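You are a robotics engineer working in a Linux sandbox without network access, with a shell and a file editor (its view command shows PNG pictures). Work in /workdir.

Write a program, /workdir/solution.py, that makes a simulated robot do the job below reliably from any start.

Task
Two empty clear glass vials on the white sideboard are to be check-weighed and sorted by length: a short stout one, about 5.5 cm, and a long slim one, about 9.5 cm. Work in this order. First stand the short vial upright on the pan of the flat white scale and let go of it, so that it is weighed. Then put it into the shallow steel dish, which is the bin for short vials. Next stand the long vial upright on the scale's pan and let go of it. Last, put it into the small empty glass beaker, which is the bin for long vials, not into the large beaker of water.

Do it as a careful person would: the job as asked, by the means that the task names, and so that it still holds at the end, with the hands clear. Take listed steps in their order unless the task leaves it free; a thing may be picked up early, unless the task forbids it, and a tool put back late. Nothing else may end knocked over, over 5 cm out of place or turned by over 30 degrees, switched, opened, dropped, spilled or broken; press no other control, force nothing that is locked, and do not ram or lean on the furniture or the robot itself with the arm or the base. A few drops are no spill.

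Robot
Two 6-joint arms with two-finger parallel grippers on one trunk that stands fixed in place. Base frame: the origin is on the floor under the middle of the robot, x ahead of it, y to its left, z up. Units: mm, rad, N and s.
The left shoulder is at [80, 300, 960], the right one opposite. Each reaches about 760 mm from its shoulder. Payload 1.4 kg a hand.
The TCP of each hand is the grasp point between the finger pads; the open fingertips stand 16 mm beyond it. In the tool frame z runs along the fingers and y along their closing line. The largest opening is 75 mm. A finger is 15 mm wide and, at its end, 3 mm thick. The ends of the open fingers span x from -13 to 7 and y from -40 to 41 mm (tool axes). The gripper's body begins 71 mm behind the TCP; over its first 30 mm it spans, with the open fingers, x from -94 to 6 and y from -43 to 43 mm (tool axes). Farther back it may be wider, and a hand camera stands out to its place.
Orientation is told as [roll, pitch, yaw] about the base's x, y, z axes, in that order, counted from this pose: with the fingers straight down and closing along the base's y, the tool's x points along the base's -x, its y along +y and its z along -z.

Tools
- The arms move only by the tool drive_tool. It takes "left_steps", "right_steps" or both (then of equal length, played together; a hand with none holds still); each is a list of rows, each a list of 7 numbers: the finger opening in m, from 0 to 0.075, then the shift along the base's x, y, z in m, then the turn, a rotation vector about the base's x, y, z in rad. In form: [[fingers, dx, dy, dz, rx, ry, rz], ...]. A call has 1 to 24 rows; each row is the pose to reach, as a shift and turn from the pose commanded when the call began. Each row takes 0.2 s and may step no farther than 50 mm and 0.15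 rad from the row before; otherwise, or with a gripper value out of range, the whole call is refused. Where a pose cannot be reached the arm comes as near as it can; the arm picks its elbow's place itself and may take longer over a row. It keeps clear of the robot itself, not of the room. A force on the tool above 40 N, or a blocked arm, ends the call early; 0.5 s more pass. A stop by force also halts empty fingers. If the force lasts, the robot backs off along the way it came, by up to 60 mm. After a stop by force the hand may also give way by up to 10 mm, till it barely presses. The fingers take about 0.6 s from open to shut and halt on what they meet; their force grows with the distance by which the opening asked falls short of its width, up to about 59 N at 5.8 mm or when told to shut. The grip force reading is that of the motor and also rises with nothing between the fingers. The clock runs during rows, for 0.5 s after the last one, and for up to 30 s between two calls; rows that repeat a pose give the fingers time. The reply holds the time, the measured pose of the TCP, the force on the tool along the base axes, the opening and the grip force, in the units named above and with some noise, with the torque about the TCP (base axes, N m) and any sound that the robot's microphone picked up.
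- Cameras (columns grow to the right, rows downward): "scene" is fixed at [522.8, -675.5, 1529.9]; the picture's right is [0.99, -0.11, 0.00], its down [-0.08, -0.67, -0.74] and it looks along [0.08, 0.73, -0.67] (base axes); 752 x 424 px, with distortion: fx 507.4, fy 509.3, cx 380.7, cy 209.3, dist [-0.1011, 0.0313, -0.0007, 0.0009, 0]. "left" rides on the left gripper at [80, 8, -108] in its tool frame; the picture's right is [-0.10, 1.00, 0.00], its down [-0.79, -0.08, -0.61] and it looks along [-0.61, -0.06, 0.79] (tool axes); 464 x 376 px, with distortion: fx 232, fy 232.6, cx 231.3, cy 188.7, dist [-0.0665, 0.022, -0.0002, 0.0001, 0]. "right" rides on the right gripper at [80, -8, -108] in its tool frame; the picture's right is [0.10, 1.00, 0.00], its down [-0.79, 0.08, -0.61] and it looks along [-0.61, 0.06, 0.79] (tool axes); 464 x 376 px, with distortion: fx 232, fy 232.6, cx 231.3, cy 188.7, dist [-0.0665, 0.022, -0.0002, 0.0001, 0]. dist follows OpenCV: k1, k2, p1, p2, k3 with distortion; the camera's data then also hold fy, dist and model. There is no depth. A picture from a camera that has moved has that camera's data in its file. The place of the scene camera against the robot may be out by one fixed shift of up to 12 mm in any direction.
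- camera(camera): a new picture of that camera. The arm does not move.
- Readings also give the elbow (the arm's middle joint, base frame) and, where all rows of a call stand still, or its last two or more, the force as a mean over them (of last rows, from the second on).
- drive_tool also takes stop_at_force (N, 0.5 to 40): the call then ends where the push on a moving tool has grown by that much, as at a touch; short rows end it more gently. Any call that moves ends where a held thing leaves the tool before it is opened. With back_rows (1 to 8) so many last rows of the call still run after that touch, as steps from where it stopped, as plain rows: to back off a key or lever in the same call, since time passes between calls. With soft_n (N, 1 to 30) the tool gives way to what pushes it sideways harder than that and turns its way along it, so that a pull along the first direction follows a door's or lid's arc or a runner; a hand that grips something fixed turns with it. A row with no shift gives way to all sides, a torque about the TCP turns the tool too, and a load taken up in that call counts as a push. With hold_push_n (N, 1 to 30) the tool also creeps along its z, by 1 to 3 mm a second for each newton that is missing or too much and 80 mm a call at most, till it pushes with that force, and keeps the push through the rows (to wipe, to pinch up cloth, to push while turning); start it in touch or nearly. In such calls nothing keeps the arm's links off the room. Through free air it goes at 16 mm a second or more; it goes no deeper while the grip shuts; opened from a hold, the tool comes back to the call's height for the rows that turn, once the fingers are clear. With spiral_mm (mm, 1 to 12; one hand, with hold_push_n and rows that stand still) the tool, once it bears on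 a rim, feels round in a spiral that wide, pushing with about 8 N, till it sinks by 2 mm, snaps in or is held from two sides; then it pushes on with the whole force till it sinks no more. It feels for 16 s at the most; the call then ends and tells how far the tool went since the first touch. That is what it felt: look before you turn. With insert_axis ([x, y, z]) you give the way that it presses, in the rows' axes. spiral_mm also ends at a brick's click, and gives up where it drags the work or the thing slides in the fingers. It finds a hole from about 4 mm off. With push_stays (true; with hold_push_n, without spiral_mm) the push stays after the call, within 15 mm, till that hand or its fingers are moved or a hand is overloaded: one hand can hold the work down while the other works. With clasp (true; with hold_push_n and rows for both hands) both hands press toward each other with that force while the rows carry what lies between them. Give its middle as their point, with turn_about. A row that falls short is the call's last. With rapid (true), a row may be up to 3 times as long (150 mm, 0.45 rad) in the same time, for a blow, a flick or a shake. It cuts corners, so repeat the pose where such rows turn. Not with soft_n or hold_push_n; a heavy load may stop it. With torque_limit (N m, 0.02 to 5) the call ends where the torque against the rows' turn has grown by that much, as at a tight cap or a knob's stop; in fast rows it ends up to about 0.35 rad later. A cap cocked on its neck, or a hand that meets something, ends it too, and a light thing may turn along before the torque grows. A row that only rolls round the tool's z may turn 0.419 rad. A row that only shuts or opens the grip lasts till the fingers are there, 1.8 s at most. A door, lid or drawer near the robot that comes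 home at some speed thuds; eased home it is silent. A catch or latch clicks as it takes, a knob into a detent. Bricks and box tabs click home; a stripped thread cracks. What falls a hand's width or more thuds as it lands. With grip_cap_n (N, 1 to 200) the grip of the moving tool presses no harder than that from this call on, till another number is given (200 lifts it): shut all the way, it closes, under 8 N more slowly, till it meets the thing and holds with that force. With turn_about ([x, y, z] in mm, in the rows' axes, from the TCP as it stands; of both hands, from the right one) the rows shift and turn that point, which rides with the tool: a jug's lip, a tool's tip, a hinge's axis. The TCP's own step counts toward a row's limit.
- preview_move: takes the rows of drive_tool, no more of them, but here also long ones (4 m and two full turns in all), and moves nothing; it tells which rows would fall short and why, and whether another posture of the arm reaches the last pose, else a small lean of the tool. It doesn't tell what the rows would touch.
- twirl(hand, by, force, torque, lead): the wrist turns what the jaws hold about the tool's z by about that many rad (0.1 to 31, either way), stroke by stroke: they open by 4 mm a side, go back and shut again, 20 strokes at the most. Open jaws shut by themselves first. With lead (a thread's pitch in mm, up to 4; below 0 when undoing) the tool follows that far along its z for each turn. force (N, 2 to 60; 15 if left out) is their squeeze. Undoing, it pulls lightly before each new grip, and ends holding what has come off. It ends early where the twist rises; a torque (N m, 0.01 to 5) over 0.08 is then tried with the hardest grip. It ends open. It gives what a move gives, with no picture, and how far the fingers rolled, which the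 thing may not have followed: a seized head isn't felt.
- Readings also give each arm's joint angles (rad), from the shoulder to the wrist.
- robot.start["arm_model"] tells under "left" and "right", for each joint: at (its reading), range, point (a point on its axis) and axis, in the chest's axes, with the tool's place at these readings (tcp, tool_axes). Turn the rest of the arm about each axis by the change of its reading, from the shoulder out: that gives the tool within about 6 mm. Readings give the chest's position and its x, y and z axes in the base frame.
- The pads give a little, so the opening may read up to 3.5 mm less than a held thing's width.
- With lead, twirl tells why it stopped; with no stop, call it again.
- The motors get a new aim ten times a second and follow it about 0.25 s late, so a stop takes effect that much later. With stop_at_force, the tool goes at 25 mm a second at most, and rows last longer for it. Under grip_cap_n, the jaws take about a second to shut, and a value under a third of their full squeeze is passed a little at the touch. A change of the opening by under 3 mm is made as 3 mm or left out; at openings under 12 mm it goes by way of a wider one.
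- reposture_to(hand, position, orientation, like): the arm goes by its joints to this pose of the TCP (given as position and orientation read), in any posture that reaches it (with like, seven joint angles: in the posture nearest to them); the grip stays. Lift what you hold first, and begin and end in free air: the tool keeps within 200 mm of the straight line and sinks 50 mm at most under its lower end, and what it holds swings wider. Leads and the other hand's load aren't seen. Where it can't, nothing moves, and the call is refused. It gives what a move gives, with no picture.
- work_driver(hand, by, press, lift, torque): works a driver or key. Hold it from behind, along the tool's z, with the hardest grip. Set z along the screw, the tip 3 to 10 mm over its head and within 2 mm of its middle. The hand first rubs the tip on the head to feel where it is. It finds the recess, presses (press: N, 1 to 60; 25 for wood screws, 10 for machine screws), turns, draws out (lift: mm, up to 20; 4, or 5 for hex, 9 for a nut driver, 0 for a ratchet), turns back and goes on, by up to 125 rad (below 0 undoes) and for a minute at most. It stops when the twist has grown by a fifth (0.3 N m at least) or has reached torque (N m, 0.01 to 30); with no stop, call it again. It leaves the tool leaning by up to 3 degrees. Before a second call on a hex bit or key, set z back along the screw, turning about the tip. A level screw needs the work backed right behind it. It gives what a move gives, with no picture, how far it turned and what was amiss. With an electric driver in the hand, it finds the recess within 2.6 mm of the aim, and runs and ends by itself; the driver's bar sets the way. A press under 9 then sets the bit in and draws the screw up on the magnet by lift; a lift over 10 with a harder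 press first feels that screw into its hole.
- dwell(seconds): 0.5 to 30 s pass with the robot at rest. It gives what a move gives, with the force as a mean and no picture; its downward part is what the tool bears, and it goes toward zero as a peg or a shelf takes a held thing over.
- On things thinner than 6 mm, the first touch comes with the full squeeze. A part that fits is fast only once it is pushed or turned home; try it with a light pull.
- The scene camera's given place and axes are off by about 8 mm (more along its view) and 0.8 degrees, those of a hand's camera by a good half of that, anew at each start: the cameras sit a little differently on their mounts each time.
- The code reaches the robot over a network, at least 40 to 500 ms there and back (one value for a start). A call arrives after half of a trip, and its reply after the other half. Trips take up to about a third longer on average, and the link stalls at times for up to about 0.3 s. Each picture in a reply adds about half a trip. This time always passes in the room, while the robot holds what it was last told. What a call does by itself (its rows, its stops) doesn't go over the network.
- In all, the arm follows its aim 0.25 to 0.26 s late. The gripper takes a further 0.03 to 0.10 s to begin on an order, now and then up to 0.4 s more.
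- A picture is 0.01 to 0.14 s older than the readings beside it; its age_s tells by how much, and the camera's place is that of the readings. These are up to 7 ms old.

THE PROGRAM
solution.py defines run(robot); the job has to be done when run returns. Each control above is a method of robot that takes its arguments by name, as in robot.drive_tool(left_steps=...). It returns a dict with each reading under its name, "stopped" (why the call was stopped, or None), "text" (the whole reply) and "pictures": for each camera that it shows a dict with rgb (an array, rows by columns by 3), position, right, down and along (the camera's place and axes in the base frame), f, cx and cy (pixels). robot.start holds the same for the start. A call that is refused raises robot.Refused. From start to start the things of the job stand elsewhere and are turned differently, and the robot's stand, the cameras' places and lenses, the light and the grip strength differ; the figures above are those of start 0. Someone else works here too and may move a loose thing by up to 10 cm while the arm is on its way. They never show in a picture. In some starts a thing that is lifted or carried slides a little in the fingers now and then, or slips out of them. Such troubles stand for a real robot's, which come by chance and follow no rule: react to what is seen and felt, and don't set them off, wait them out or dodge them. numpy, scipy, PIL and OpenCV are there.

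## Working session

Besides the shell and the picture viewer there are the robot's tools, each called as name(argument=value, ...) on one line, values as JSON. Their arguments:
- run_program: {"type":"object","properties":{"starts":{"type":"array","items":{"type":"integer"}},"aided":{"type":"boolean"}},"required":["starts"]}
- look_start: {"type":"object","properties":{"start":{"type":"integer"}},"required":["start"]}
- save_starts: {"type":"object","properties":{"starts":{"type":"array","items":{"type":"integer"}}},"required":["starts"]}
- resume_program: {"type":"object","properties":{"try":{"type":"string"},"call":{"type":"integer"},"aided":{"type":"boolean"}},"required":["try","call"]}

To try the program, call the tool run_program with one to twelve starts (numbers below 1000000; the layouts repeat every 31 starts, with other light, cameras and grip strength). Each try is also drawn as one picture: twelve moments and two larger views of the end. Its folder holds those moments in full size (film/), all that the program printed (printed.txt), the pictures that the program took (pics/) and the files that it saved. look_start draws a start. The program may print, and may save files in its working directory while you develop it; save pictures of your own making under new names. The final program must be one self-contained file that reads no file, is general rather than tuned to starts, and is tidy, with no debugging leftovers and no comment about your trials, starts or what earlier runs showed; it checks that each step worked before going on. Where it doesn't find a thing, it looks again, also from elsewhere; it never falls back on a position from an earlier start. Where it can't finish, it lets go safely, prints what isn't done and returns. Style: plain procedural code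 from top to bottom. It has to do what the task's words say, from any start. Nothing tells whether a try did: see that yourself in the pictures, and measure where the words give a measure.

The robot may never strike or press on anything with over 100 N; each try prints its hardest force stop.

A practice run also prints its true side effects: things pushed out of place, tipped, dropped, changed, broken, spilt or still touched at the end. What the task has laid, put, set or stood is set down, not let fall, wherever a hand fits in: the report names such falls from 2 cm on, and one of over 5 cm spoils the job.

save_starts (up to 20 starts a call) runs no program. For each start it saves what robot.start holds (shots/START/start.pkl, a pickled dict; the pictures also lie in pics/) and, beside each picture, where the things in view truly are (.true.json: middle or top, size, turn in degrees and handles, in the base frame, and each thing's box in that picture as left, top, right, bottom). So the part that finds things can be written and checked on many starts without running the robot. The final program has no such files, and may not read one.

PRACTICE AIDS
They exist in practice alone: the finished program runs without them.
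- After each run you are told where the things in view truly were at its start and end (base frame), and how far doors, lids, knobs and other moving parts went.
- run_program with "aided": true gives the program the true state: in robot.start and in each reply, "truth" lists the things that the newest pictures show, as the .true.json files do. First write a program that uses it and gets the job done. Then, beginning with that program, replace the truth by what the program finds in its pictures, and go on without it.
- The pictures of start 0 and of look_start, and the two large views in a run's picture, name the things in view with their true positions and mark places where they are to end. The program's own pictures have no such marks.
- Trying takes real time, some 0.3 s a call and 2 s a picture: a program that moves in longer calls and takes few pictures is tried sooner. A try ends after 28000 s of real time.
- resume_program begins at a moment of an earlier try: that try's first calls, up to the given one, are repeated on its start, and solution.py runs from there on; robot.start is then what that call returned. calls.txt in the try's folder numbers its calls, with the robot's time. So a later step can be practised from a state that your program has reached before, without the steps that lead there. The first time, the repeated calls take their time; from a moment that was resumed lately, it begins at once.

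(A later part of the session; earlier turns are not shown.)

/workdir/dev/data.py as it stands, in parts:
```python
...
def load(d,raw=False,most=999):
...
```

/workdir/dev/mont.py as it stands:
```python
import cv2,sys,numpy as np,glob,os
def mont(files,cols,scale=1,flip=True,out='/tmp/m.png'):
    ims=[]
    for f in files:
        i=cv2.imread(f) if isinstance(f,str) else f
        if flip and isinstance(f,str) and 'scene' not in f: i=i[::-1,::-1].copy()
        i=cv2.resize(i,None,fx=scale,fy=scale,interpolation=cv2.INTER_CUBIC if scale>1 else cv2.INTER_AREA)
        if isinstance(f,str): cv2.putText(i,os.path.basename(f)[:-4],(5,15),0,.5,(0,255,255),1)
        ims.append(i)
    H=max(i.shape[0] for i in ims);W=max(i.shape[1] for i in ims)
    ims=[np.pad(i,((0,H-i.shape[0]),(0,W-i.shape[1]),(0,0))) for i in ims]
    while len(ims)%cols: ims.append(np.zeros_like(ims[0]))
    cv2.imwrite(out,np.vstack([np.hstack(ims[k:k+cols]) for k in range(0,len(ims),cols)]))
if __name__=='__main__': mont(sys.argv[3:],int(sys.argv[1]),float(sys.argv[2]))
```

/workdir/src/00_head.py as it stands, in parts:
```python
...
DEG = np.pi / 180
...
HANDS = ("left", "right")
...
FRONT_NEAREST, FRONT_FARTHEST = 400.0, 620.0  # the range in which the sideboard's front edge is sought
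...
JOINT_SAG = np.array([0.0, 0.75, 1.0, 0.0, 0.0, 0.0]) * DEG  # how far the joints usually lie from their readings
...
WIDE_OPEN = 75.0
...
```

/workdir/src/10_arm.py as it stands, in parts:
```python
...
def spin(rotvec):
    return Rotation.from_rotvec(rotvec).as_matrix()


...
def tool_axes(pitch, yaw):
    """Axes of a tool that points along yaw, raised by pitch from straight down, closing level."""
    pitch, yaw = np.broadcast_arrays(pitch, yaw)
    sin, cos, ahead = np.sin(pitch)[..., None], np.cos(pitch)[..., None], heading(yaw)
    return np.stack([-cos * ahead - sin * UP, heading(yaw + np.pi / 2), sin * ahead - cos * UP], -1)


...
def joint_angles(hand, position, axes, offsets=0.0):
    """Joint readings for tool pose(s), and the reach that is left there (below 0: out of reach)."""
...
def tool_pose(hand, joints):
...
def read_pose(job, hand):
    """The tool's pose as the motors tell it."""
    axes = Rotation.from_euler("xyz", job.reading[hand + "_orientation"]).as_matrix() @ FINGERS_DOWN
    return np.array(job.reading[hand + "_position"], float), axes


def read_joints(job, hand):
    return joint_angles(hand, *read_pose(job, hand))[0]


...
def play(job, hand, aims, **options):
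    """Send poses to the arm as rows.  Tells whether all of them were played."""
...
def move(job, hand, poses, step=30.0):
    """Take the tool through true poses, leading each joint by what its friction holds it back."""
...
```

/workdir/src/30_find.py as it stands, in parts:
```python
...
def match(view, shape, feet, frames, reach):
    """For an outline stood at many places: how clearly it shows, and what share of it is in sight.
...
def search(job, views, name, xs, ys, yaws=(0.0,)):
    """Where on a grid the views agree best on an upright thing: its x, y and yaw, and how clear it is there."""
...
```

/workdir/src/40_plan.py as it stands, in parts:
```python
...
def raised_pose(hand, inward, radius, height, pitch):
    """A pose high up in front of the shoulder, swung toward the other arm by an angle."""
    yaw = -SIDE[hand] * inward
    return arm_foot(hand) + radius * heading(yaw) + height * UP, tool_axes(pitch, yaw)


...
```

```bash
cd /workdir; ls runs; cat dev/resp.py dev/trace.py dev/show.py dev/load.py dev/build.py; du -sh runs; df -h . | tail -1
```

```text
003_start1
004_start1
004_start2
005_start2
005_start3
005_start5
005_start6
006_start0
006_start6
007_start1
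007_start10
007_start11
007_start18
007_start19
007_start26
007_start30
007_start4
007_start6
007_start7
007_start8
007_start9
008_start0
009_start1
009_start11
009_start12
009_start13
009_start14
009_start15
009_start2
009_start6
009_start8
009_start9
# response of the arm: error at the end of led moves and gain of nudges, per run
exec(open('/workdir/dev/load.py').read())
for d in sys.argv[1:]:
    P=pickle.load(open(d+'/log.pkl','rb')); L=[e for e in P['log'] if e['name']!='note']; prev=P['start']; G=[];Fo=[];lag=[]
    for e in L:
        o=e['out']
        if e['name']=='camera': continue
        if e['name']=='drive_tool':
            h=[x for x in('left','right') if x+'_steps' in e['kw']][0]; rows=np.array(e['kw'][h+'_steps']); fn=[s.split(':')[0] for s in e['stack']]
            dz=o[h+'_position'][2]-prev[h+'_position'][2]; arm=e['job']['arms'][h]; job=SimpleNamespace(reading=o,arms=e['job']['arms'])
            if fn[-3:-1]==['settle','nudge']: G.append((1000*rows[-1,3],dz))
            reach=joint_angles(h,*read_pose(job,h))[1]; Fo.append((reach,np.linalg.norm(o[h+'_contact_force'])))
            if fn[-3:-1] in(['take','move'],['feel_down','move']): lag.append(arm.aim[0][2]+1000*rows[-1,3]-o[h+'_position'][2])
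        prev=o
    Fo=np.array(Fo)
    print(d.split('/')[-1][4:],'nudge(cmd>got)',' '.join('%.0f>%.0f'%g for g in G[:14]),'| force by reach',*['%d:%.0f'%(a,Fo[(Fo[:,0]>=a)&(Fo[:,0]<b),1].max(initial=0)) for a,b in((0,8),(8,15),(15,25),(25,50),(50,999))])
# usage: trace.py rundir from to s,l,b,d : per-call trace (true pose, aim - read) with truth
exec(open('/workdir/dev/load.py').read())
d=sys.argv[1]; a=int(sys.argv[2]); b=int(sys.argv[3]); names=sys.argv[4].split(',')
N={'s':'short glass vial','l':'slim glass vial','b':'small beaker','d':'steel dish'}
L=[e for e in pickle.load(open(d+'/log.pkl','rb'))['log'] if e['name']!='note']
for k in range(a,min(b,len(L))+1):
    e=L[k-1]; o=e['out']
    if e['name']!='drive_tool': print(k,e['name'],e['kw']); continue
    h=[x for x in('left','right') if x+'_steps' in e['kw']][0]; job=SimpleNamespace(reading=o,arms=e['job']['arms']); p,R=true_pose(job,h)
    rows=e['kw'][h+'_steps']; aim=job.arms[h].aim[0]+1000*np.array(rows[-1][1:4])
    tt={t['name']:t for t in o.get('truth') or []}
    print(k,'/'.join(s.split(':')[0] for s in e['stack'][-3:-1]),h[0],'n%d t%.0f'%(len(rows),o['time_s']),p,'lag',aim-o[h+'_position'],'pit%.0f yaw%.0f w%.1f'%(np.arccos(-R[2,2])/DEG,np.arctan2(-R[0,1],R[1,1])/DEG,o[h+'_grip_width']),*['%s%s f%d t%d'%(n,[int(x) for x in tt[N[n]]['centre']],tt[N[n]]['foot_top_z'][0],tt[N[n]]['tilt']) for n in names if N[n] in tt],(o.get('stopped') or '')[:50])
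# usage: show.py COLS SCALE rundir:k ...   (k = call index as in trace.py)
import pickle,sys,cv2
sys.path.insert(0,'/workdir/dev')
from mont import mont
ims=[];C={}
for a in sys.argv[3:]:
    d,ks=a.split(':')
    if d not in C: C={d:[e for e in pickle.load(open('/workdir/runs/'+d+'/log.pkl','rb'))['log'] if e['name']!='note']}
    for k in ks.split(','):
        e=C[d][int(k)-1]; c=e['kw']['camera']; i=e['out']['pictures'][c]['rgb'][...,::-1]
        i=(i[::-1,::-1] if c!='scene' else i).copy(); cv2.putText(i,d.split('start')[1]+':'+k+c[0],(5,15),0,.5,(0,255,255),1); ims.append(i)
mont(ims,int(sys.argv[1]),float(sys.argv[2]))
import glob,sys,pickle,json,time
sys.path.insert(0,'/workdir/dev')
for _f in sorted(glob.glob('/workdir/src/*.py')): exec(compile(open(_f).read(),_f,'exec'))
from mont import mont
np.set_printoptions(suppress=True,linewidth=200,precision=1)
import sys,glob
mode=sys.argv[1] if len(sys.argv)>1 else ''
s='\n\n'.join(open(f).read() for f in sorted(glob.glob('/workdir/src/*.py')))
if mode=='aid': s+='\n\n'+open('/workdir/dev/aid.py').read()
if mode: s+='\n\n'+open('/workdir/dev/rec.py').read()
open('/workdir/solution.py','w').write(s); compile(s,'solution.py','exec')
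1.3G	runs
/dev/vda        252G  3.0G   79G   4% /
```

```bash
cd /workdir; python3 dev/resp.py runs/009_* runs/008_start0; python3 dev/trace.py runs/009_start11 20 60 s | cut -c1-170
```

```text
start1 nudge(cmd>got) 4>-2 6>-6 12>20 3>1 1>-4 5>3 6>-9 12>20 -5>-11 6>7 4>-10 12>26 -11>-28 12>34 | force by reach 0:16 8:16 15:17 25:10 50:12
start11 nudge(cmd>got) -1>-0 -0>0 -0>-10 9>-2 0>0 0>-9 9>0 -0>-1 1>-10 11>1 0>0 0>-7 7>-2 -0>-2 | force by reach 0:7 8:0 15:17 25:15 50:13
start12 nudge(cmd>got) -0>-0 0>-4 -2>-2 -4>-14 11>19 -8>-25 12>29 -12>-31 12>35 -1>-10 9>6 | force by reach 0:7 8:16 15:16 25:13 50:11
start13 nudge(cmd>got) 1>0 -0>-0 5>-1 5>6 | force by reach 0:0 8:17 15:11 25:14 50:8
start14 nudge(cmd>got) -2>-3 | force by reach 0:8 8:7 15:9 25:16 50:10
start15 nudge(cmd>got) 3>0 3>1 5>-2 7>8 2>8 -6>-2 -4>-4 5>-0 6>5 -4>-2 | force by reach 0:10 8:9 15:12 25:14 50:12
start2 nudge(cmd>got) 3>0 2>0 4>3 5>2 | force by reach 0:13 8:17 15:15 25:12 50:8
start6 nudge(cmd>got) 0>1 -0>-3 -0>0 -1>-3 0>-8 8>-1 9>30 -1>-3 -0>-0 | force by reach 0:12 8:16 15:16 25:15 50:11
start8 nudge(cmd>got) 0>-12 12>25 -12>-30 -1>-9 8>7 -12>-28 12>5 10>29 | force by reach 0:17 8:17 15:16 25:10 50:13
start9 nudge(cmd>got) -0>0 | force by reach 0:13 8:10 15:14 25:12 50:10
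start0 nudge(cmd>got) 0>1 -2>0 5>1 5>1 | force by reach 0:8 8:10 15:15 25:11 50:11
20 camera {'camera': 'right'}
21 travel/move r n7 t46 [444.3 153.  923.2] lag [ 0.  0. -5.] pit37 yaw49 w3.2 s[480, 183, 827] f800 t0 
22 camera {'camera': 'right'}
23 travel/move r n4 t49 [442.6 145.1 858.6] lag [ 2.1 -1.5  7.9] pit46 yaw49 w74.8 s[480, 183, 827] f800 t0 
24 camera {'camera': 'right'}
25 take/move r n6 t52 [481.4 183.6 833.1] lag [ 0.4 -1.2 -7.5] pit46 yaw49 w74.8 s[480, 183, 827] f800 t0 
26 camera {'camera': 'right'}
27 take/set_fingers r n3 t56 [482.1 184.1 832.3] lag [-0.3 -1.7 -6.7] pit46 yaw49 w28.6 s[481, 182, 828] f800 t0 
28 take/move r n4 t58 [481.9 183.9 856.7] lag [ 2.4  1.7 16.5] pit46 yaw49 w28.6 s[480, 181, 850] f822 t0 
29 camera {'camera': 'right'}
30 travel/move r n20 t63 [645.3 -19.  872.4] lag [ 0.4 -1.6 -7.7] pit46 yaw16 w28.6 s[640, -19, 870] f843 t0 
31 travel/move l n15 t67 [592.4  72.2 943. ] lag [-0.2 -3.4 -4. ] pit51 yaw-64 w3.5 s[640, -20, 870] f842 t0 
32 camera {'camera': 'left'}
33 camera {'camera': 'right'}
34 feel_down/move r n3 t69 [644.  -17.8 855. ] lag [ 2.3 -1.8 -3.2] pit45 yaw16 w28.6 s[640, -20, 853] f826 t1 
35 feel_down/nudge r n2 t70 [644.5 -18.8 853.2] lag [ 1.8 -0.8 -4.4] pit45 yaw16 w28.6 s[640, -20, 851] f823 t1 
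36 feel_down/nudge r n2 t72 [645.5 -18.4 852.3] lag [ 0.8 -1.2 -6.6] pit45 yaw16 w28.6 s[641, -19, 850] f823 t1 
37 feel_down/nudge r n2 t73 [646.4 -18.9 850.6] lag [-0.2 -0.7 -7.9] pit45 yaw16 w28.6 s[642, -19, 849] f821 t1 
38 feel_down/nudge r n2 t74 [645.7 -18.  848.2] lag [ 0.5 -1.7 -8.5] pit45 yaw16 w28.6 s[642, -19, 846] f819 t1 
39 feel_down/nudge r n2 t76 [647.5 -17.8 847.6] lag [ -1.3  -1.9 -11. ] pit46 yaw16 w28.6 s[643, -18, 846] f818 t1 
40 feel_down/nudge r n2 t77 [649.  -16.6 847.4] lag [ -2.8  -3.  -13.9] pit46 yaw16 w28.6 s[645, -17, 846] f818 t1 
41 feel_down/nudge r n2 t78 [650.7 -15.9 847.1] lag [ -4.5  -3.7 -16.7] pit47 yaw16 w28.6 s[647, -16, 846] f818 t1 
42 camera {'camera': 'left'}
43 back_off/set_fingers r n2 t80 [651.2 -15.6 848.3] lag [ -4.9  -4.  -17.9] pit47 yaw16 w38.6 s[648, -16, 845] f818 t0 
44 back_off/move r n7 t83 [598.8 -31.7 873.7] lag [-0.   2.2  9.5] pit47 yaw16 w51.6 s[648, -16, 845] f818 t0 
45 dwell {'seconds': 1.5}
46 camera {'camera': 'right'}
47 travel/move r n12 t90 [ 394.5 -360.  1021.1] lag [0.5 0.9 4.7] pit23 yaw-10 w51.6 s[648, -16, 845] f818 t0 
48 travel/move l n11 t93 [583.9 146.9 922.2] lag [ 0.6 -1.  -3. ] pit33 yaw-15 w3.5 s[648, -16, 845] f818 t0 
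49 camera {'camera': 'left'}
50 travel/move l n5 t95 [586.3   9.8 947.8] lag [ 0.4 -1.3 -3.7] pit41 yaw-28 w3.5 s[648, -16, 845] f818 t0 
51 camera {'camera': 'left'}
52 travel/move l n4 t98 [608.5  13.6 880.9] lag [-2.2  1.4 -9.1] pit55 yaw-38 w75.1 s[648, -16, 845] f818 t0 
53 camera {'camera': 'left'}
54 take/move l n5 t100 [649.2 -21.3 853.7] lag [-1.  -1.3 -5.6] pit54 yaw-38 w75.1 s[648, -16, 845] f818 t0 
55 camera {'camera': 'left'}
56 take/set_fingers l n3 t105 [649.6 -21.8 854.4] lag [-1.4 -0.8 -6.4] pit54 yaw-38 w20.5 s[646, -14, 846] f818 t1 
57 take/move l n4 t107 [649.5 -20.1 877.3] lag [ 1.8 -3.4 18.7] pit53 yaw-38 w20.5 s[644, -12, 867] f839 t1 
58 camera {'camera': 'left'}
59 travel/move l n13 t111 [629.2 142.3 868.9] lag [-0.3  1.4 -8.1] pit54 yaw-15 w20.5 s[623, 145, 861] f833 t1 
60 travel/move r n15 t115 [577.8  53.1 929.6] lag [-0.9  1.1 -4.6] pit51 yaw65 w4.3 s[623, 145, 861] f833 t1 
```

```bash
cd /workdir; python3 dev/trace.py runs/009_start11 60 112 l | cut -c1-150; python3 - <<'E'
import pickle
L=[e for e in pickle.load(open('/workdir/runs/009_start11/log.pkl','rb'))['log'] if e['name']!='note']
print(L[24]['out']['text'])
E
```

```text
60 travel/move r n15 t115 [577.8  53.1 929.6] lag [-0.9  1.1 -4.6] pit51 yaw65 w4.3 l[490, -127, 847] f800 t0 
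61 camera {'camera': 'right'}
62 camera {'camera': 'left'}
63 feel_down/move l n3 t117 [631.5 140.9 847.5] lag [ 0.8  0.7 -4.7] pit54 yaw-15 w20.5 l[490, -127, 847] f800 t0 
64 feel_down/nudge l n2 t119 [632.  141.  845.7] lag [ 0.2  0.6 -5.9] pit54 yaw-15 w20.5 l[490, -127, 847] f800 t0 
65 feel_down/nudge l n2 t120 [632.2 141.4 842.9] lag [-0.   0.2 -6.1] pit54 yaw-15 w20.5 l[490, -127, 847] f800 t0 
66 feel_down/nudge l n2 t121 [632.5 140.7 839.7] lag [-0.4  0.9 -5.9] pit54 yaw-15 w20.5 l[490, -127, 847] f800 t0 
67 feel_down/nudge l n2 t122 [633.6 140.5 839.7] lag [-1.6  1.1 -8.8] pit55 yaw-16 w20.5 l[490, -127, 847] f800 t0 
68 feel_down/nudge l n2 t124 [635.2 140.4 839.5] lag [ -3.2   1.2 -11.6] pit55 yaw-15 w20.5 l[490, -127, 847] f800 t0 
69 feel_down/nudge l n2 t125 [636.8 139.8 839.9] lag [ -4.8   1.8 -15. ] pit56 yaw-15 w20.5 l[490, -127, 847] f800 t0 
70 back_off/set_fingers l n2 t126 [635.6 140.3 837.9] lag [ -3.6   1.3 -13. ] pit56 yaw-15 w30.5 l[490, -127, 847] f800 t0 
71 back_off/move l n7 t129 [583.2 155.8 864.8] lag [ 0.3 -0.4  6.1] pit56 yaw-15 w51.6 l[490, -127, 847] f800 t0 
72 travel/move l n6 t131 [581.3 154.5 922.1] lag [ 1.2  0.1 -2.6] pit33 yaw-24 w51.6 l[490, -127, 847] f800 t0 
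73 camera {'camera': 'left'}
74 travel/move l n9 t136 [ 394.3  360.2 1021.3] lag [-2.8 -0.  -0.1] pit23 yaw10 w51.6 l[490, -127, 847] f800 t0 
75 travel/move r n9 t138 [526.1 -35.2 922.2] lag [-2.5 -1.   5.8] pit32 yaw26 w4.3 l[490, -127, 847] f800 t0 
76 camera {'camera': 'right'}
77 travel/move r n5 t141 [ 456.4 -133.8  946.9] lag [-1.3 -1.   2.5] pit33 yaw22 w4.3 l[490, -127, 847] f800 t0 
78 camera {'camera': 'right'}
79 travel/move r n4 t143 [ 442.  -147.7  883. ] lag [-1.2 -0.8  3.1] pit46 yaw22 w75.1 l[490, -127, 847] f800 t0 
80 camera {'camera': 'right'}
81 take/move r n5 t146 [ 492.4 -130.   857.6] lag [ 3.8  1.  -0.4] pit46 yaw22 w75.1 l[490, -127, 847] f800 t0 
82 camera {'camera': 'right'}
83 settle/nudge r n2 t148 [ 492.  -128.2  857.4] lag [ 2.8  2.5 -0.8] pit46 yaw22 w75.1 l[490, -127, 847] f800 t0 
84 take/set_fingers r n3 t153 [ 492.8 -127.6  857.7] lag [ 2.   1.9 -1.2] pit46 yaw22 w17.0 l[491, -129, 847] f800 t0 
85 take/move r n4 t154 [ 492.5 -128.5  882. ] lag [ 3.1  1.7 10.3] pit46 yaw22 w17.0 l[489, -129, 871] f824 t0 
86 camera {'camera': 'right'}
87 travel/move r n15 t159 [647.2 -19.4 905.2] lag [0.  2.7 0.6] pit46 yaw25 w17.0 l[642, -24, 896] f849 t1 
88 travel/move l n14 t163 [581.4  60.  946.2] lag [ 0.2 -2.7 -3.4] pit51 yaw-54 w3.8 l[642, -23, 896] f849 t1 
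89 camera {'camera': 'left'}
90 camera {'camera': 'right'}
91 feel_down/move r n3 t166 [645.3 -18.9 882. ] lag [ 2.4  2.7 14.3] pit46 yaw26 w17.0 l[641, -23, 872] f825 t0 
92 feel_down/nudge r n2 t167 [645.4 -18.7 880. ] lag [ 2.3  2.4 13.3] pit46 yaw26 w17.0 l[641, -22, 870] f823 t0 
93 feel_down/nudge r n2 t168 [645.8 -18.4 878.9] lag [ 1.9  2.1 11.3] pit47 yaw26 w17.0 l[641, -22, 869] f822 t0 
94 feel_down/nudge r n2 t169 [646.6 -18.4 877.8] lag [1.  2.1 9.4] pit47 yaw26 w17.0 l[642, -22, 868] f821 t0 
95 feel_down/nudge r n2 t171 [646.1 -18.1 875. ] lag [1.4 1.8 9.2] pit47 yaw26 w17.0 l[642, -22, 865] f818 t0 
96 feel_down/nudge r n2 t172 [648.1 -17.2 874.9] lag [-0.5  0.9  6.2] pit48 yaw26 w17.0 l[644, -21, 865] f818 t1 
97 feel_down/nudge r n2 t173 [649.  -16.1 875. ] lag [-1.4 -0.2  3. ] pit48 yaw26 w17.0 l[646, -20, 865] f818 t2 
98 feel_down/nudge r n2 t174 [650.4 -16.4 874.6] lag [-2.8  0.1  0.3] pit49 yaw26 w17.0 l[647, -20, 865] f818 t2 
99 feel_down/nudge r n2 t176 [651.8 -14.9 874.5] lag [-4.2 -1.4 -2.7] pit49 yaw26 w17.0 l[648, -19, 865] f818 t3 
100 feel_down/nudge r n2 t177 [653.4 -14.5 874.6] lag [-5.7 -1.7 -5.9] pit50 yaw26 w17.0 l[650, -18, 865] f818 t3 
101 feel_down/nudge r n2 t178 [654.6 -13.5 874.6] lag [-6.9 -2.7 -8.9] pit50 yaw26 w17.0 l[651, -17, 865] f818 t4 
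102 feel_down/nudge r n2 t179 [655.2 -13.  874.4] lag [ -7.5  -3.2 -11.8] pit51 yaw26 w17.0 l[652, -17, 865] f818 t4 
103 feel_down/nudge r n2 t181 [656.9 -12.6 874.2] lag [ -9.2  -3.6 -14.7] pit51 yaw26 w17.0 l[654, -16, 865] f818 t5 
104 feel_down/nudge r n2 t182 [657.2 -12.4 874.1] lag [ -9.5  -3.8 -17.6] pit51 yaw26 w17.0 l[654, -16, 866] f818 t5 
105 camera {'camera': 'left'}
106 back_off/set_fingers r n2 t184 [657.8 -12.9 875.2] lag [-10.1  -3.3 -18.7] pit52 yaw26 w30.0 l[661, -13, 865] f818 t2 
107 back_off/move r n7 t186 [609.5 -36.3 900.7] lag [-1.2  0.9  8.7] pit55 yaw26 w52.1 l[659, -14, 865] f818 t0 
108 dwell {'seconds': 1.5}
109 camera {'camera': 'right'}
110 travel/move l n14 t193 [ 395.7  359.3 1020.6] lag [-1.   1.   5.3] pit23 yaw10 w3.8 l[659, -14, 865] f818 t0 
111 travel/move r n8 t196 [ 674.4 -289.4  983.9] lag [ 0.  -0.1 -4.3] pit49 yaw-0 w0.5 l[659, -14, 865] f818 t0 
112 camera {'camera': 'right'}
time_s: 51.5
left_position: [390.1, 361.0, 1022.7]
left_orientation: [0.0, -0.438, 0.175]
left_contact_force: [2.8, 0.0, 1.0]
left_ft_torque: [0.03, 0.03, 0.07]
left_grip_width: 3.5
left_finger_force: 0.1
left_joint angles: [-0.183, 0.014, 0.0, 1.658, 1.03, 1.567, -0.007]
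left_elbow: [83.2, 303.9, 1223.8]
right_position: [481.2, 191.7, 845.3]
right_orientation: [-0.035, -0.857, 0.89]
right_contact_force: [-6.2, -5.7, 0.3]
right_ft_torque: [0.07, -0.07, -0.09]
right_grip_width: 74.8
right_finger_force: 0.0
right_joint angles: [0.867, 1.047, 0.0, 0.986, 0.251, 1.588, -0.014]
right_elbow: [220.9, -110.0, 1091.9]
right joints allow a turn about the tool's z of: [2.094, -2.094]
chest position: [-0.0, 0.1, 960.0]
chest axes: [[1.0, 0.0, 0.0], [0.0, 1.0, 0.0], [0.0, 0.0, 1.0]]
```

```bash
cd /workdir; cat > dev/raw.py <<'E'
# usage: raw.py rundir from to : per-call readings vs aims in joint space (deg)
exec(open('/workdir/dev/load.py').read())
d=sys.argv[1]; a=int(sys.argv[2]); b=int(sys.argv[3])
L=[e for e in pickle.load(open(d+'/log.pkl','rb'))['log'] if e['name']!='note']
h=None
np.set_printoptions(precision=2)
for k in range(a,min(b,len(L))+1):
    e=L[k-1]; o=e['out']
    if e['name']=='drive_tool':
        h=[x for x in('left','right') if x+'_steps' in e['kw']][0]; rows=np.array(e['kw'][h+'_steps']); arm=e['job']['arms'][h]
        aim=(arm.aim[0]+1000*rows[-1,1:4],spin(rows[-1,4:])@arm.aim[1]); q=joint_angles(h,*aim)[0]; n=len(rows)
    if h is None or h+'_position' not in o: print(k,e['name'],list(o.keys())[:6]); continue
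    job=SimpleNamespace(reading=o); r=read_joints(job,h)
    print(k,e['name'][:5],'/'.join(s.split(':')[0] for s in e['stack'][-3:-1]),h[0],n,'t%.1f'%o['time_s'],np.round(o[h+'_position'],1),'aimz %.1f'%aim[0][2],'q',(r/DEG)[1:4],'lag',((q-r)/DEG)[1:4])
E
python3 dev/raw.py runs/009_start11 112 150
```

```text
112 camera ['stopped', 'text', 'taken', 'truth', 'pictures']
113 drive travel/move r 8 t198.9 [592.1 -30.2 978.4] aimz 974.6 q [43.43 54.9  35.28] lag [ 5.02 -9.93  8.48]
114 camera ['stopped', 'text', 'taken', 'truth', 'pictures']
115 drive travel/move r 9 t202.2 [621.8 -59.6 921.3] aimz 914.3 q [ 42.33  91.09 -24.35] lag [ 0.45 -2.56  6.34]
116 camera ['stopped', 'text', 'taken', 'truth', 'pictures']
117 drive take/move r 6 t204.9 [656.7 -15.7 898.2] aimz 891.8 q [ 54.33  75.25 -21.96] lag [ 0.74 -3.67  7.42]
118 camera ['stopped', 'text', 'taken', 'truth', 'pictures']
119 drive settle/nudge r 2 t206.7 [655.9 -13.8 898.6] aimz 891.8 q [ 54.23  75.43 -22.19] lag [ 0.18 -2.55  6.92]
120 drive settle/nudge r 2 t208.0 [650.5 -13.8 888.9] aimz 891.4 q [ 54.25  76.8  -22.33] lag [-0.4  -2.71  6.4 ]
121 drive settle/nudge r 2 t209.3 [649.4 -14.7 887.2] aimz 900.4 q [ 54.16  76.7  -21.34] lag [-0.56 -4.4   7.46]
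122 drive back_off/set_fingers r 2 t210.6 [649.5 -14.7 887.4] aimz 900.4 q [ 54.2   76.57 -21.22] lag [-0.59 -4.27  7.33]
123 drive back_off/move r 7 t212.9 [618.9 -60.4 912.5] aimz 921.0 q [ 43.28  93.67 -30.01] lag [-1.57 -1.82  6.13]
124 drive travel/move r 12 t216.9 [ 680.6 -285.9  983.9] aimz 980.1 q [46.06 51.92 30.91] lag [ 4.78 -9.73  8.24]
125 camera ['stopped', 'text', 'taken', 'truth', 'pictures']
126 drive travel/move r 8 t220.1 [586.2 -34.3 979.4] aimz 974.8 q [41.01 58.89 33.53] lag [ 4.64 -9.    8.07]
127 camera ['stopped', 'text', 'taken', 'truth', 'pictures']
128 drive travel/move r 9 t223.5 [624.  -57.7 922.2] aimz 914.2 q [ 42.82  89.86 -23.44] lag [ 0.61 -2.49  5.92]
129 camera ['stopped', 'text', 'taken', 'truth', 'pictures']
130 drive take/move r 6 t226.1 [657.3 -13.6 897.8] aimz 891.8 q [ 54.7   74.7  -21.85] lag [ 0.79 -3.92  7.62]
131 camera ['stopped', 'text', 'taken', 'truth', 'pictures']
132 drive settle/nudge r 2 t227.9 [656.7 -10.3 897.9] aimz 892.2 q [ 54.7   74.67 -21.9 ] lag [ 0.23 -2.86  7.13]
133 drive settle/nudge r 2 t229.1 [652.2 -11.8 888.7] aimz 892.6 q [ 54.72  75.92 -21.97] lag [-0.47 -2.92  6.66]
134 drive settle/nudge r 2 t230.4 [651.8 -12.1 889. ] aimz 901.9 q [ 54.64  75.24 -20.3 ] lag [-0.73 -3.86  6.97]
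135 drive back_off/set_fingers r 2 t231.7 [651.9 -12.1 889.2] aimz 901.9 q [ 54.64  75.19 -20.25] lag [-0.73 -3.82  6.92]
136 drive back_off/move r 7 t233.9 [620.7 -57.3 913.8] aimz 922.9 q [ 43.57  92.81 -29.51] lag [-1.53 -2.09  6.44]
137 drive travel/move r 12 t237.7 [ 683.1 -288.4  985.5] aimz 980.1 q [46.27 51.55 30.49] lag [  5.22 -10.54   9.19]
138 camera ['stopped', 'text', 'taken', 'truth', 'pictures']
139 drive travel/move r 8 t240.7 [586.9 -31.8 978.3] aimz 974.8 q [41.85 57.55 34.32] lag [ 4.54 -8.96  7.85]
140 camera ['stopped', 'text', 'taken', 'truth', 'pictures']
141 drive travel/move r 10 t244.2 [625.1 -56.9 922.6] aimz 914.2 q [ 43.07  89.42 -23.38] lag [ 0.37 -2.07  5.87]
142 camera ['stopped', 'text', 'taken', 'truth', 'pictures']
143 drive take/move r 6 t246.8 [659.  -13.8 898.4] aimz 891.8 q [ 55.08  73.65 -20.95] lag [ 0.77 -3.57  7.12]
144 camera ['stopped', 'text', 'taken', 'truth', 'pictures']
145 drive settle/nudge r 2 t248.7 [656.8  -9.3 897.1] aimz 891.6 q [ 55.06  73.82 -20.95] lag [-0.01 -2.11  6.16]
146 drive settle/nudge r 2 t249.9 [652.2 -11.2 886.6] aimz 892.7 q [ 55.03  75.47 -21.35] lag [-0.73 -2.59  6.16]
147 drive settle/nudge r 2 t251.2 [651.3 -11.5 888. ] aimz 904.1 q [ 54.73  75.   -19.76] lag [-0.91 -4.    6.92]
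148 drive back_off/set_fingers r 2 t252.4 [651.4 -11.4 888.2] aimz 904.1 q [ 54.72  75.09 -20.  ] lag [-0.9  -4.09  7.16]
149 drive back_off/move r 7 t254.7 [620.3 -56.7 913.7] aimz 921.9 q [ 43.47  92.72 -29.04] lag [-1.36 -2.09  6.22]
150 drive travel/move r 12 t258.5 [ 680.5 -289.   984.7] aimz 980.1 q [45.74 52.44 30.47] lag [  5.09 -10.24   8.67]
```

```bash
cd /workdir; python3 dev/raw.py runs/009_start11 85 111 | grep drive; python3 - <<'E'
import pickle,re
L=[e for e in pickle.load(open('/workdir/runs/009_start11/log.pkl','rb'))['log'] if e['name']!='note']
for k,e in enumerate(L):
    t=e['out']['text']
    x=[l for l in t.split('\n') if not re.match(r'(time_s|left_|right_|chest|left joints|right joints)',l)]
    if x and e['name']!='camera': print(k+1,x)
print(L[111]['out']['text'], L[111]['out']['taken'])
E
```

```text
85 drive take/move r 4 t154.2 [ 493.  -124.8  890.7] aimz 901.0 q [ 17.31 117.71  -4.04] lag [-0.88 -0.66  0.33]
87 drive travel/move r 15 t158.8 [645.5 -17.  917.5] aimz 918.1 q [58.64 42.72 29.63] lag [-0.2   0.56 -0.85]
88 drive travel/move l 14 t163.1 [580.3  63.  948.2] aimz 944.8 q [38.29 72.06 24.65] lag [ 0.67 -0.42 -0.  ]
91 drive feel_down/move r 3 t165.5 [644.4 -16.2 894.3] aimz 908.6 q [58.15 49.05 23.56] lag [-1.53  0.96 -1.58]
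92 drive feel_down/nudge r 2 t166.8 [644.5 -15.9 892.3] aimz 905.6 q [58.21 49.42 23.07] lag [-1.53  1.16 -1.72]
93 drive feel_down/nudge r 2 t168.1 [644.9 -15.6 891.3] aimz 902.6 q [58.16 49.9  22.42] lag [-1.4   1.24 -1.69]
94 drive feel_down/nudge r 2 t169.4 [645.8 -15.6 890.2] aimz 899.6 q [58.16 50.32 21.71] lag [-1.33  1.35 -1.59]
95 drive feel_down/nudge r 2 t170.6 [645.4 -15.3 887.4] aimz 896.6 q [58.17 50.94 21.08] lag [-1.24  1.23 -1.56]
96 drive feel_down/nudge r 2 t171.8 [647.3 -14.4 887.4] aimz 893.6 q [58.06 51.65 19.67] lag [-1.03  1.01 -0.75]
97 drive feel_down/nudge r 2 t173.1 [648.2 -13.3 887.6] aimz 890.6 q [57.98 52.09 18.8 ] lag [-0.83  1.05 -0.46]
98 drive feel_down/nudge r 2 t174.3 [649.6 -13.6 887.3] aimz 887.6 q [57.97 52.42 18.07] lag [-0.71  1.18 -0.31]
99 drive feel_down/nudge r 2 t175.6 [651.  -12.1 887.3] aimz 884.6 q [58.07 52.61 17.22] lag [-0.68  1.43 -0.03]
100 drive feel_down/nudge r 2 t176.8 [652.5 -11.8 887.5] aimz 881.6 q [58.08 52.89 16.41] lag [-0.54  1.57  0.21]
101 drive feel_down/nudge r 2 t178.1 [653.7 -10.8 887.5] aimz 878.6 q [58.   53.45 15.29] lag [-0.32  1.42  0.77]
102 drive feel_down/nudge r 2 t179.3 [654.3 -10.3 887.4] aimz 875.6 q [58.   53.67 14.79] lag [-0.16  1.6   0.72]
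103 drive feel_down/nudge r 2 t180.6 [656.   -9.9 887.3] aimz 872.6 q [58.06 53.97 13.86] lag [-0.06  1.69  1.11]
104 drive feel_down/nudge r 2 t181.9 [656.3  -9.7 887.2] aimz 869.6 q [57.89 54.55 13.11] lag [0.28 1.47 1.33]
106 drive back_off/set_fingers r 2 t184.2 [656.9 -10.2 888.3] aimz 869.6 q [57.79 54.6  12.98] lag [0.38 1.42 1.45]
107 drive back_off/move r 7 t186.4 [608.5 -33.4 913.1] aimz 921.8 q [40.46 82.57 -0.92] lag [ 0.23 -4.14  6.15]
110 drive travel/move l 14 t193.1 [ 392.8  358.6 1019.6] aimz 1024.9 q [ 2.88 93.14 60.77] lag [-0.61 -0.44  0.4 ]
111 drive travel/move r 8 t195.9 [ 669.2 -290.7  995.9] aimz 991.6 q [42.14 56.23 30.12] lag [ 4.5  -9.12  8.28]
106 ["right hand out of reach, approached as far as the arm can: row 1 (row 1: the arm can't take that pose from this posture; short by 0.0 mm and 0.052 rad)"]
taken 
```

```bash
cd /workdir; python3 - <<'E'
import pickle,re
for r in (12,8,1,6):
  L=[e for e in pickle.load(open('/workdir/runs/009_start%d/log.pkl'%r,'rb'))['log'] if e['name']!='note']
  print(r,[k+1 for k,e in enumerate(L) if 'settle' in ' '.join(e['stack'])], [(k+1,re.search('out of reach.*',e['out']['text'])[0][-60:]) for k,e in enumerate(L) if 'out of reach' in e['out']['text']])
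E
```

```text
12 [27, 28, 57, 84, 85, 86, 88, 89, 90, 101, 102] []
8 [27, 28, 29, 40, 41, 67, 68, 69] []
1 [45, 46, 47, 76, 78, 79, 140, 141, 142, 144, 220, 221, 222, 224, 225, 226, 237, 375] [(23, 'ts end (1 is at the shoulder); short by 11.0 mm and 0.0 rad)'), (24, 's end (1 is at the shoulder); short by 9.0 mm and 0.017 rad)'), (25, 's end (1 is at the shoulder); short by 8.0 mm and 0.017 rad)'), (32, 'its end (1 is at the shoulder); short by 7.0 mm and 0.0 rad)'), (33, ' end (1 is at the shoulder); short by 11.0 mm and 0.017 rad)'), (34, ' end (1 is at the shoulder); short by 10.0 mm and 0.017 rad)'), (228, '1 (row 1: the arm is stretched; short by 8.0 mm and 0.0 rad)'), (415, 'its end (1 is at the shoulder); short by 7.0 mm and 0.0 rad)'), (416, 'its end (1 is at the shoulder); short by 7.0 mm and 0.0 rad)'), (417, ' end (1 is at the shoulder); short by 10.0 mm and 0.017 rad)')]
6 [27, 28, 94, 162, 194, 195, 196, 207, 271] []
```

```bash
cd /workdir; python3 dev/raw.py runs/009_start12 79 92 | grep drive;  python3 dev/raw.py runs/009_start8 23 44 | grep drive; python3 dev/raw.py runs/009_start8 63 72 | grep drive
```

```text
79 drive travel/move l 6 t131.8 [603.2  33.9 971.3] aimz 964.1 q [49.76 43.91 42.52] lag [-0.47  2.36 -1.61]
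81 drive travel/move l 5 t134.3 [642.9  37.5 871.2] aimz 860.6 q [52.35 69.72  2.87] lag [ 1.09  0.06 -0.5 ]
83 drive take/move l 6 t136.7 [691.3   6.5 849.3] aimz 838.0 q [72.78 35.34 16.31] lag [ 0.38  1.19 -0.65]
84 drive settle/nudge l 2 t137.9 [684.6   5.5 835. ] aimz 834.3 q [72.03 39.4  14.06] lag [ 0.17 -0.09 -0.24]
85 drive settle/nudge l 2 t139.1 [691.5   3.  853.9] aimz 844.9 q [73.78 32.21 18.52] lag [-0.01  1.51 -0.68]
86 drive settle/nudge l 2 t140.2 [683.2   7.7 829. ] aimz 836.6 q [72.7  38.73 15.07] lag [-0.74  0.51 -0.92]
88 drive settle/nudge l 2 t141.8 [693.2   3.  858.4] aimz 848.6 q [74.9  28.95 20.67] lag [-0.08  1.83 -0.93]
89 drive settle/nudge l 2 t143.0 [681.9   7.3 827.7] aimz 836.6 q [71.71 41.3  13.04] lag [ 0.08 -1.72  0.92]
90 drive settle/nudge l 2 t144.3 [695.5   1.6 862.9] aimz 848.6 q [75.31 27.61 20.86] lag [ 0.22  1.73 -0.4 ]
91 drive back_off/set_fingers l 2 t145.5 [693.9   2.2 857.9] aimz 848.6 q [75.68 27.49 21.34] lag [-0.15  1.86 -0.88]
92 drive back_off/move l 7 t147.7 [647.3  35.7 891. ] aimz 893.2 q [51.4  67.57  4.85] lag [ 0.88 -1.91  0.77]
23 drive travel/move r 4 t44.9 [581.8  16.9 871.4] aimz 880.9 q [49.09 70.48 12.7 ] lag [-1.34  0.74 -0.29]
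25 drive take/move r 5 t47.0 [626.4  48.2 846.7] aimz 839.7 q [67.6  41.17 23.13] lag [ 0.94 -0.93  1.09]
27 drive settle/nudge r 2 t48.6 [619.1  50.1 834.8] aimz 839.9 q [67.88 42.46 23.04] lag [-0.46 -0.03  0.06]
28 drive settle/nudge r 2 t49.8 [625.   53.5 860.2] aimz 851.7 q [67.35 38.79 25.37] lag [ 1.3  -1.5   1.64]
29 drive settle/nudge r 2 t50.9 [616.9  49.4 830.4] aimz 839.7 q [67.68 43.62 22.48] lag [-0.6  -0.48  0.26]
30 drive back_off/set_fingers r 2 t52.0 [616.8  49.5 830.5] aimz 839.7 q [67.51 44.   22.15] lag [-0.43 -0.86  0.59]
31 drive back_off/move r 7 t54.2 [576.4  13.  856.3] aimz 864.6 q [49.64 72.15 12.06] lag [-1.14  0.77 -0.77]
32 drive travel/move r 6 t57.0 [524.  -77.4 931.2] aimz 935.0 q [32.24 78.54 33.93] lag [-0.44 -0.26  0.93]
34 drive travel/move r 4 t59.0 [553.2  16.1 956. ] aimz 950.9 q [48.77 46.77 45.42] lag [ 1.05 -1.16  1.08]
36 drive travel/move r 4 t61.4 [586.2  14.3 876.2] aimz 862.4 q [49.03 69.81 12.9 ] lag [ 0.81  0.89 -0.25]
38 drive take/move r 6 t63.7 [627.   48.6 847.6] aimz 839.7 q [68.1  39.9  24.02] lag [ 0.9  -0.57  0.64]
40 drive settle/nudge r 2 t65.2 [621.7  50.8 838.8] aimz 839.0 q [68.3  40.95 23.73] lag [-0.28  0.52 -0.26]
41 drive settle/nudge r 2 t66.4 [621.6  51.5 846. ] aimz 846.8 q [67.95 40.05 24.85] lag [ 0.55 -1.37  0.9 ]
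42 drive take/set_fingers r 3 t68.9 [624.   53.3 850.5] aimz 846.8 q [68.26 38.77 25.19] lag [ 0.25 -0.09  0.57]
43 drive take/move r 4 t71.0 [623.   51.9 876.7] aimz 889.4 q [67.4  34.46 30.47] lag [-0.54 -1.11  0.43]
64 drive travel/move l 6 t103.1 [623.6 -39.5 891.1] aimz 882.7 q [54.26 65.13  1.33] lag [ 0.89 -0.06 -0.26]
66 drive take/move l 6 t105.4 [662.  -83.4 881.4] aimz 859.9 q [73.07 32.78 11.84] lag [ 2.58 -2.52  2.96]
67 drive settle/nudge l 2 t106.5 [657.9 -82.  852.9] aimz 847.9 q [73.75 36.93  8.34] lag [-0.43  0.77  1.34]
68 drive settle/nudge l 2 t107.7 [653.4 -80.3 857.6] aimz 859.9 q [72.95 36.33 11.33] lag [-0.02 -0.57  0.67]
69 drive settle/nudge l 2 t108.8 [660.6 -84.2 886.8] aimz 869.9 q [74.28 28.44 15.91] lag [ 2.44 -2.6   2.21]
71 drive back_off/set_fingers l 2 t110.3 [659.6 -83.8 882.9] aimz 869.9 q [75.   27.36 17.  ] lag [ 1.73 -1.52  1.12]
72 drive back_off/move l 7 t111.5 [652.6 -79.  862.2] aimz 918.7 q [77.01 25.25 21.  ] lag [-24.4   38.03 -18.18]
```

```bash
cd /workdir
cat > dev/sysid.py <<'E'
def run(robot):
    import pickle
    job = SimpleNamespace(robot=robot, reading=robot.start, arms={}, things={}, front=FRONT_NEAREST)
    for hand in HANDS:
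        job.arms[hand] = SimpleNamespace(hand=hand, first_joints=read_joints(job, hand), offsets=JOINT_SAG*0,
                                         mount=np.zeros(3), aim=read_pose(job, hand), way=np.zeros(6), opening=WIDE_OPEN, held=None)
    h='left'; out=[]
    def goq(q,n,tag):
        q0=joint_angles(h,*job.arms[h].aim)[0]
        play(job,h,[tool_pose(h,q0+(q-q0)*(i+1)/n) for i in range(n)])
        out.append((tag,q.copy(),read_joints(job,h),np.array(job.reading[h+'_joint angles']),job.reading['time_s']))
    def dwell(q,tag):
        job.reading=robot.dwell(seconds=0.5); out.append((tag,q.copy(),read_joints(job,h),np.array(job.reading[h+'_joint angles']),job.reading['time_s']))
    move(job,h,[(read_pose(job,h)[0]+[0,0,90],tool_axes(0.3,0))],40)
    move(job,h,[raised_pose(h,25*DEG,500,1000,60*DEG)],40)
    for name,q in (('mid',[-25,45,65,5,0,0]),('far',[-25,62,35,13,0,0])):
        q=np.array(q)*DEG
        goq(q,20,name+' arrive')
        for i in range(3): dwell(q,name+' dwell')
        for j in (1,2,3):
            for s in [-1]*8+[1]*16+[-1]*8:
                q[j]+=s*0.3*DEG; goq(q,1,name+' stair%d'%j)
        for n in (1,3,8):
            for s in (1,-1):
                q+=s*np.array([0,-4,8,-4,0,0])*DEG; goq(q,n,name+' step%d'%n)
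                for i in range(2): dwell(q,name+' dwell')
    pickle.dump(out,open('sys.pkl','wb'))
E
cat src/00_head.py src/10_arm.py src/40_plan.py dev/sysid.py > solution.py
python3 - <<'E'
exec(open('/workdir/dev/load.py').read())
for q in ([-25,45,65,5,0,0],[-25,62,35,13,0,0]):
    p,R=tool_pose('left',np.array(q)*DEG); print(p,np.arccos(-R[2,2])/DEG,p+R@[88,8,-118],joint_angles('left',p,R)[1])
E
```

```text
[655.3  22.4 978.3] 65.0 [528.1  90.6 948.4] 50.71920735248273
[707.6  -2.  990.5] 70.0 [583.2  64.8 948.2] 8.83525921813731
```

run_program(starts=[8,12,14])

```text
start 8: the program ran to its end; ended at 252 s after 238 calls; force stops 0; side effects: none; picture: runs/010_start8/film.png
truly, at the start (base frame, mm): short glass vial middle [628.0, 48.0, 827.0], turned -97.0 degrees; kitchen scale pan top [648.0, -70.0, 818.0], turned -90.0 degrees; return dish top [637.0, 162.0, 804.0], turned -87.0 degrees; slim glass vial middle [496.0, -268.0, 847.0], turned 94.0 degrees; small beaker middle [737.0, -216.0, 836.0], turned 103.0 degrees; kitchen scale tare button middle [544.0, -125.0, 819.0], slid to -0.0 (shut 0.0, open 2.0); cleaner lid middle [646.0, 400.0, 918.0], turned to -0.0 degrees (shut 0.0, open 105.0); ultrasonic cleaner middle [650.0, 400.0, 857.0], turned -90.0 degrees; steel dish middle [637.0, 162.0, 811.0], turned -87.0 degrees; citrus stock bottle middle [680.0, -390.0, 862.0], turned -90.0 degrees; stock bottle cap middle [680.0, -390.0, 918.0], turned -90.0 degrees; kitchen scale middle [630.0, -70.0, 809.0], turned -90.0 degrees; amber stock bottle middle [680.0, -490.0, 862.0], turned -90.0 degrees; stock bottle cap middle [680.0, -490.0, 918.0], turned -90.0 degrees; large beaker middle [600.0, 590.0, 862.0],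 turned -90.0 degrees; ultrasonic cleaner cord middle [830.0, 267.0, 824.0]
truly, at the end (base frame, mm): short glass vial middle [628.0, 48.0, 827.0], turned -97.0 degrees; kitchen scale pan top [648.0, -70.0, 818.0], turned -90.0 degrees; return dish top [637.0, 162.0, 804.0], turned -87.0 degrees; slim glass vial middle [496.0, -268.0, 847.0], turned 94.0 degrees; small beaker middle [737.0, -216.0, 836.0], turned 103.0 degrees; kitchen scale middle [630.0, -70.0, 809.0], turned -90.0 degrees; kitchen scale tare button middle [544.0, -125.0, 819.0], slid to -0.0 (shut 0.0, open 2.0); steel dish middle [637.0, 162.0, 811.0], turned -87.0 degrees; cleaner plug middle [888.0, 210.0, 950.0], turned -90.0 degrees; citrus stock bottle middle [680.0, -390.0, 862.0], turned -90.0 degrees; stock bottle cap middle [680.0, -390.0, 918.0], turned -90.0 degrees; ultrasonic cleaner cord middle [830.0, 267.0, 824.0]; amber stock bottle middle [680.0, -490.0, 862.0], turned -90.0 degrees; stock bottle cap middle [680.0, -490.0, 918.0], turned -90.0 degrees; top sideboard drawer middle [612.0, 0.0, 630.0], slid to 0.0 (shut 0.0, open 308.0); cleaner lid middle [646.0, 400.0, 918.0], turned to -0.0 degrees (shut 0.0, open 105.0)
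truly, parts that move: kitchen scale tare button slides from 0 (shut) to 2 (open) mm: -0 at the start, -0 to -0 on the way, -0 at the end; cleaner lid turns from 0 (shut) to 105 (open) degrees: -0 at the start, -0 to -0 on the way, -0 at the end; top sideboard drawer slides from 0 (shut) to 308 (open) mm: 0 at the start, 0 to 0 on the way, 0 at the end

start 12: the program ran to its end; ended at 262 s after 238 calls; force stops 0; side effects: none; picture: runs/010_start12/film.png
truly, at the start (base frame, mm): short glass vial middle [541.0, 47.0, 827.0], turned 88.0 degrees; kitchen scale pan top [698.0, -20.0, 818.0], turned -90.0 degrees; return dish top [670.0, 209.0, 804.0], turned -23.0 degrees; slim glass vial middle [547.0, -168.0, 847.0], turned 119.0 degrees; small beaker middle [657.0, -257.0, 836.0], turned -160.0 degrees; steel dish middle [670.0, 209.0, 811.0], turned -23.0 degrees; kitchen scale tare button middle [594.0, -75.0, 819.0], slid to -0.0 (shut 0.0, open 2.0); cleaner lid middle [696.0, 450.0, 918.0], turned to -0.0 degrees (shut 0.0, open 105.0); citrus stock bottle middle [730.0, -340.0, 862.0], turned -90.0 degrees; stock bottle cap middle [730.0, -340.0, 918.0], turned -90.0 degrees; ultrasonic cleaner middle [700.0, 450.0, 857.0], turned -90.0 degrees; amber stock bottle middle [730.0, -440.0, 862.0], turned -90.0 degrees; stock bottle cap middle [730.0, -440.0, 918.0], turned -90.0 degrees; kitchen scale middle [680.0, -20.0, 809.0], turned -90.0 degrees; large beaker middle [650.0, 640.0, 862.0], turned -90.0 degrees; top sideboard drawer middle [662.0, 50.0, 630.0], slid to 0.0 (shut 0.0, open 308.0)
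truly, at the end (base frame, mm): short glass vial middle [541.0, 47.0, 827.0], turned 88.0 degrees; kitchen scale pan top [698.0, -20.0, 818.0], turned -90.0 degrees; return dish top [670.0, 209.0, 804.0], turned -23.0 degrees; small beaker middle [657.0, -257.0, 836.0], turned -160.0 degrees; kitchen scale middle [680.0, -20.0, 809.0], turned -90.0 degrees; kitchen scale tare button middle [594.0, -75.0, 819.0], slid to -0.0 (shut 0.0, open 2.0); steel dish middle [670.0, 209.0, 811.0], turned -23.0 degrees; citrus stock bottle middle [730.0, -340.0, 862.0], turned -90.0 degrees; stock bottle cap middle [730.0, -340.0, 918.0], turned -90.0 degrees; cleaner plug middle [938.0, 260.0, 950.0], turned -90.0 degrees; amber stock bottle middle [730.0, -440.0, 862.0], turned -90.0 degrees; stock bottle cap middle [730.0, -440.0, 918.0], turned -90.0 degrees; top sideboard drawer middle [662.0, 50.0, 630.0], slid to 0.0 (shut 0.0, open 308.0); ultrasonic cleaner cord middle [880.0, 317.0, 824.0]
truly, parts that move: kitchen scale tare button slides from 0 (shut) to 2 (open) mm: -0 at the start, -0 to -0 on the way, -0 at the end; cleaner lid turns from 0 (shut) to 105 (open) degrees: -0 at the start, -0 to -0 on the way, -0 at the end; top sideboard drawer slides from 0 (shut) to 308 (open) mm: 0 at the start, 0 to 0 on the way, 0 at the end

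start 14: the program ran to its end; ended at 288 s after 238 calls; force stops 0; side effects: none; picture: runs/010_start14/film.png
truly, at the start (base frame, mm): short glass vial middle [516.0, 135.0, 827.0], turned -173.0 degrees; kitchen scale pan top [648.0, -70.0, 818.0], turned -90.0 degrees; return dish top [622.0, 126.0, 804.0], turned 6.0 degrees; slim glass vial middle [510.0, -237.0, 847.0], turned 15.0 degrees; small beaker middle [652.0, -262.0, 836.0], turned 95.0 degrees; kitchen scale tare button middle [544.0, -125.0, 819.0], slid to -0.0 (shut 0.0, open 2.0); cleaner lid middle [646.0, 400.0, 918.0], turned to -0.0 degrees (shut 0.0, open 105.0); ultrasonic cleaner middle [650.0, 400.0, 857.0], turned -90.0 degrees; steel dish middle [622.0, 126.0, 811.0], turned 6.0 degrees; citrus stock bottle middle [680.0, -390.0, 862.0], turned -90.0 degrees; stock bottle cap middle [680.0, -390.0, 918.0], turned -90.0 degrees; kitchen scale middle [630.0, -70.0, 809.0], turned -90.0 degrees; amber stock bottle middle [680.0, -490.0, 862.0], turned -90.0 degrees; stock bottle cap middle [680.0, -490.0, 918.0], turned -90.0 degrees; large beaker middle [600.0, 590.0, 862.0], turned -90.0 degrees; ultrasonic cleaner cord middle [830.0, 267.0, 824.0]
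truly, at the end (base frame, mm): short glass vial middle [516.0, 135.0, 827.0], turned -173.0 degrees; kitchen scale pan top [648.0, -70.0, 818.0], turned -90.0 degrees; return dish top [622.0, 126.0, 804.0], turned 6.0 degrees; slim glass vial middle [510.0, -237.0, 847.0], turned 15.0 degrees; small beaker middle [652.0, -262.0, 836.0], turned 95.0 degrees; kitchen scale middle [630.0, -70.0, 809.0], turned -90.0 degrees; kitchen scale tare button middle [544.0, -125.0, 819.0], slid to -0.0 (shut 0.0, open 2.0); steel dish middle [622.0, 126.0, 811.0], turned 6.0 degrees; cleaner plug middle [888.0, 210.0, 950.0], turned -90.0 degrees; citrus stock bottle middle [680.0, -390.0, 862.0], turned -90.0 degrees; stock bottle cap middle [680.0, -390.0, 918.0], turned -90.0 degrees; amber stock bottle middle [680.0, -490.0, 862.0], turned -90.0 degrees; stock bottle cap middle [680.0, -490.0, 918.0], turned -90.0 degrees; ultrasonic cleaner cord middle [830.0, 267.0, 824.0]; top sideboard drawer middle [612.0, 0.0, 630.0], slid to 0.0 (shut 0.0, open 308.0); cleaner lid middle [646.0, 400.0, 918.0], turned to -0.0 degrees (shut 0.0, open 105.0)
truly, parts that move: kitchen scale tare button slides from 0 (shut) to 2 (open) mm: -0 at the start, -0 to -0 on the way, -0 at the end; cleaner lid turns from 0 (shut) to 105 (open) degrees: -0 at the start, -0 to -0 on the way, -0 at the end; top sideboard drawer slides from 0 (shut) to 308 (open) mm: 0 at the start, 0 to 0 on the way, 0 at the end
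```

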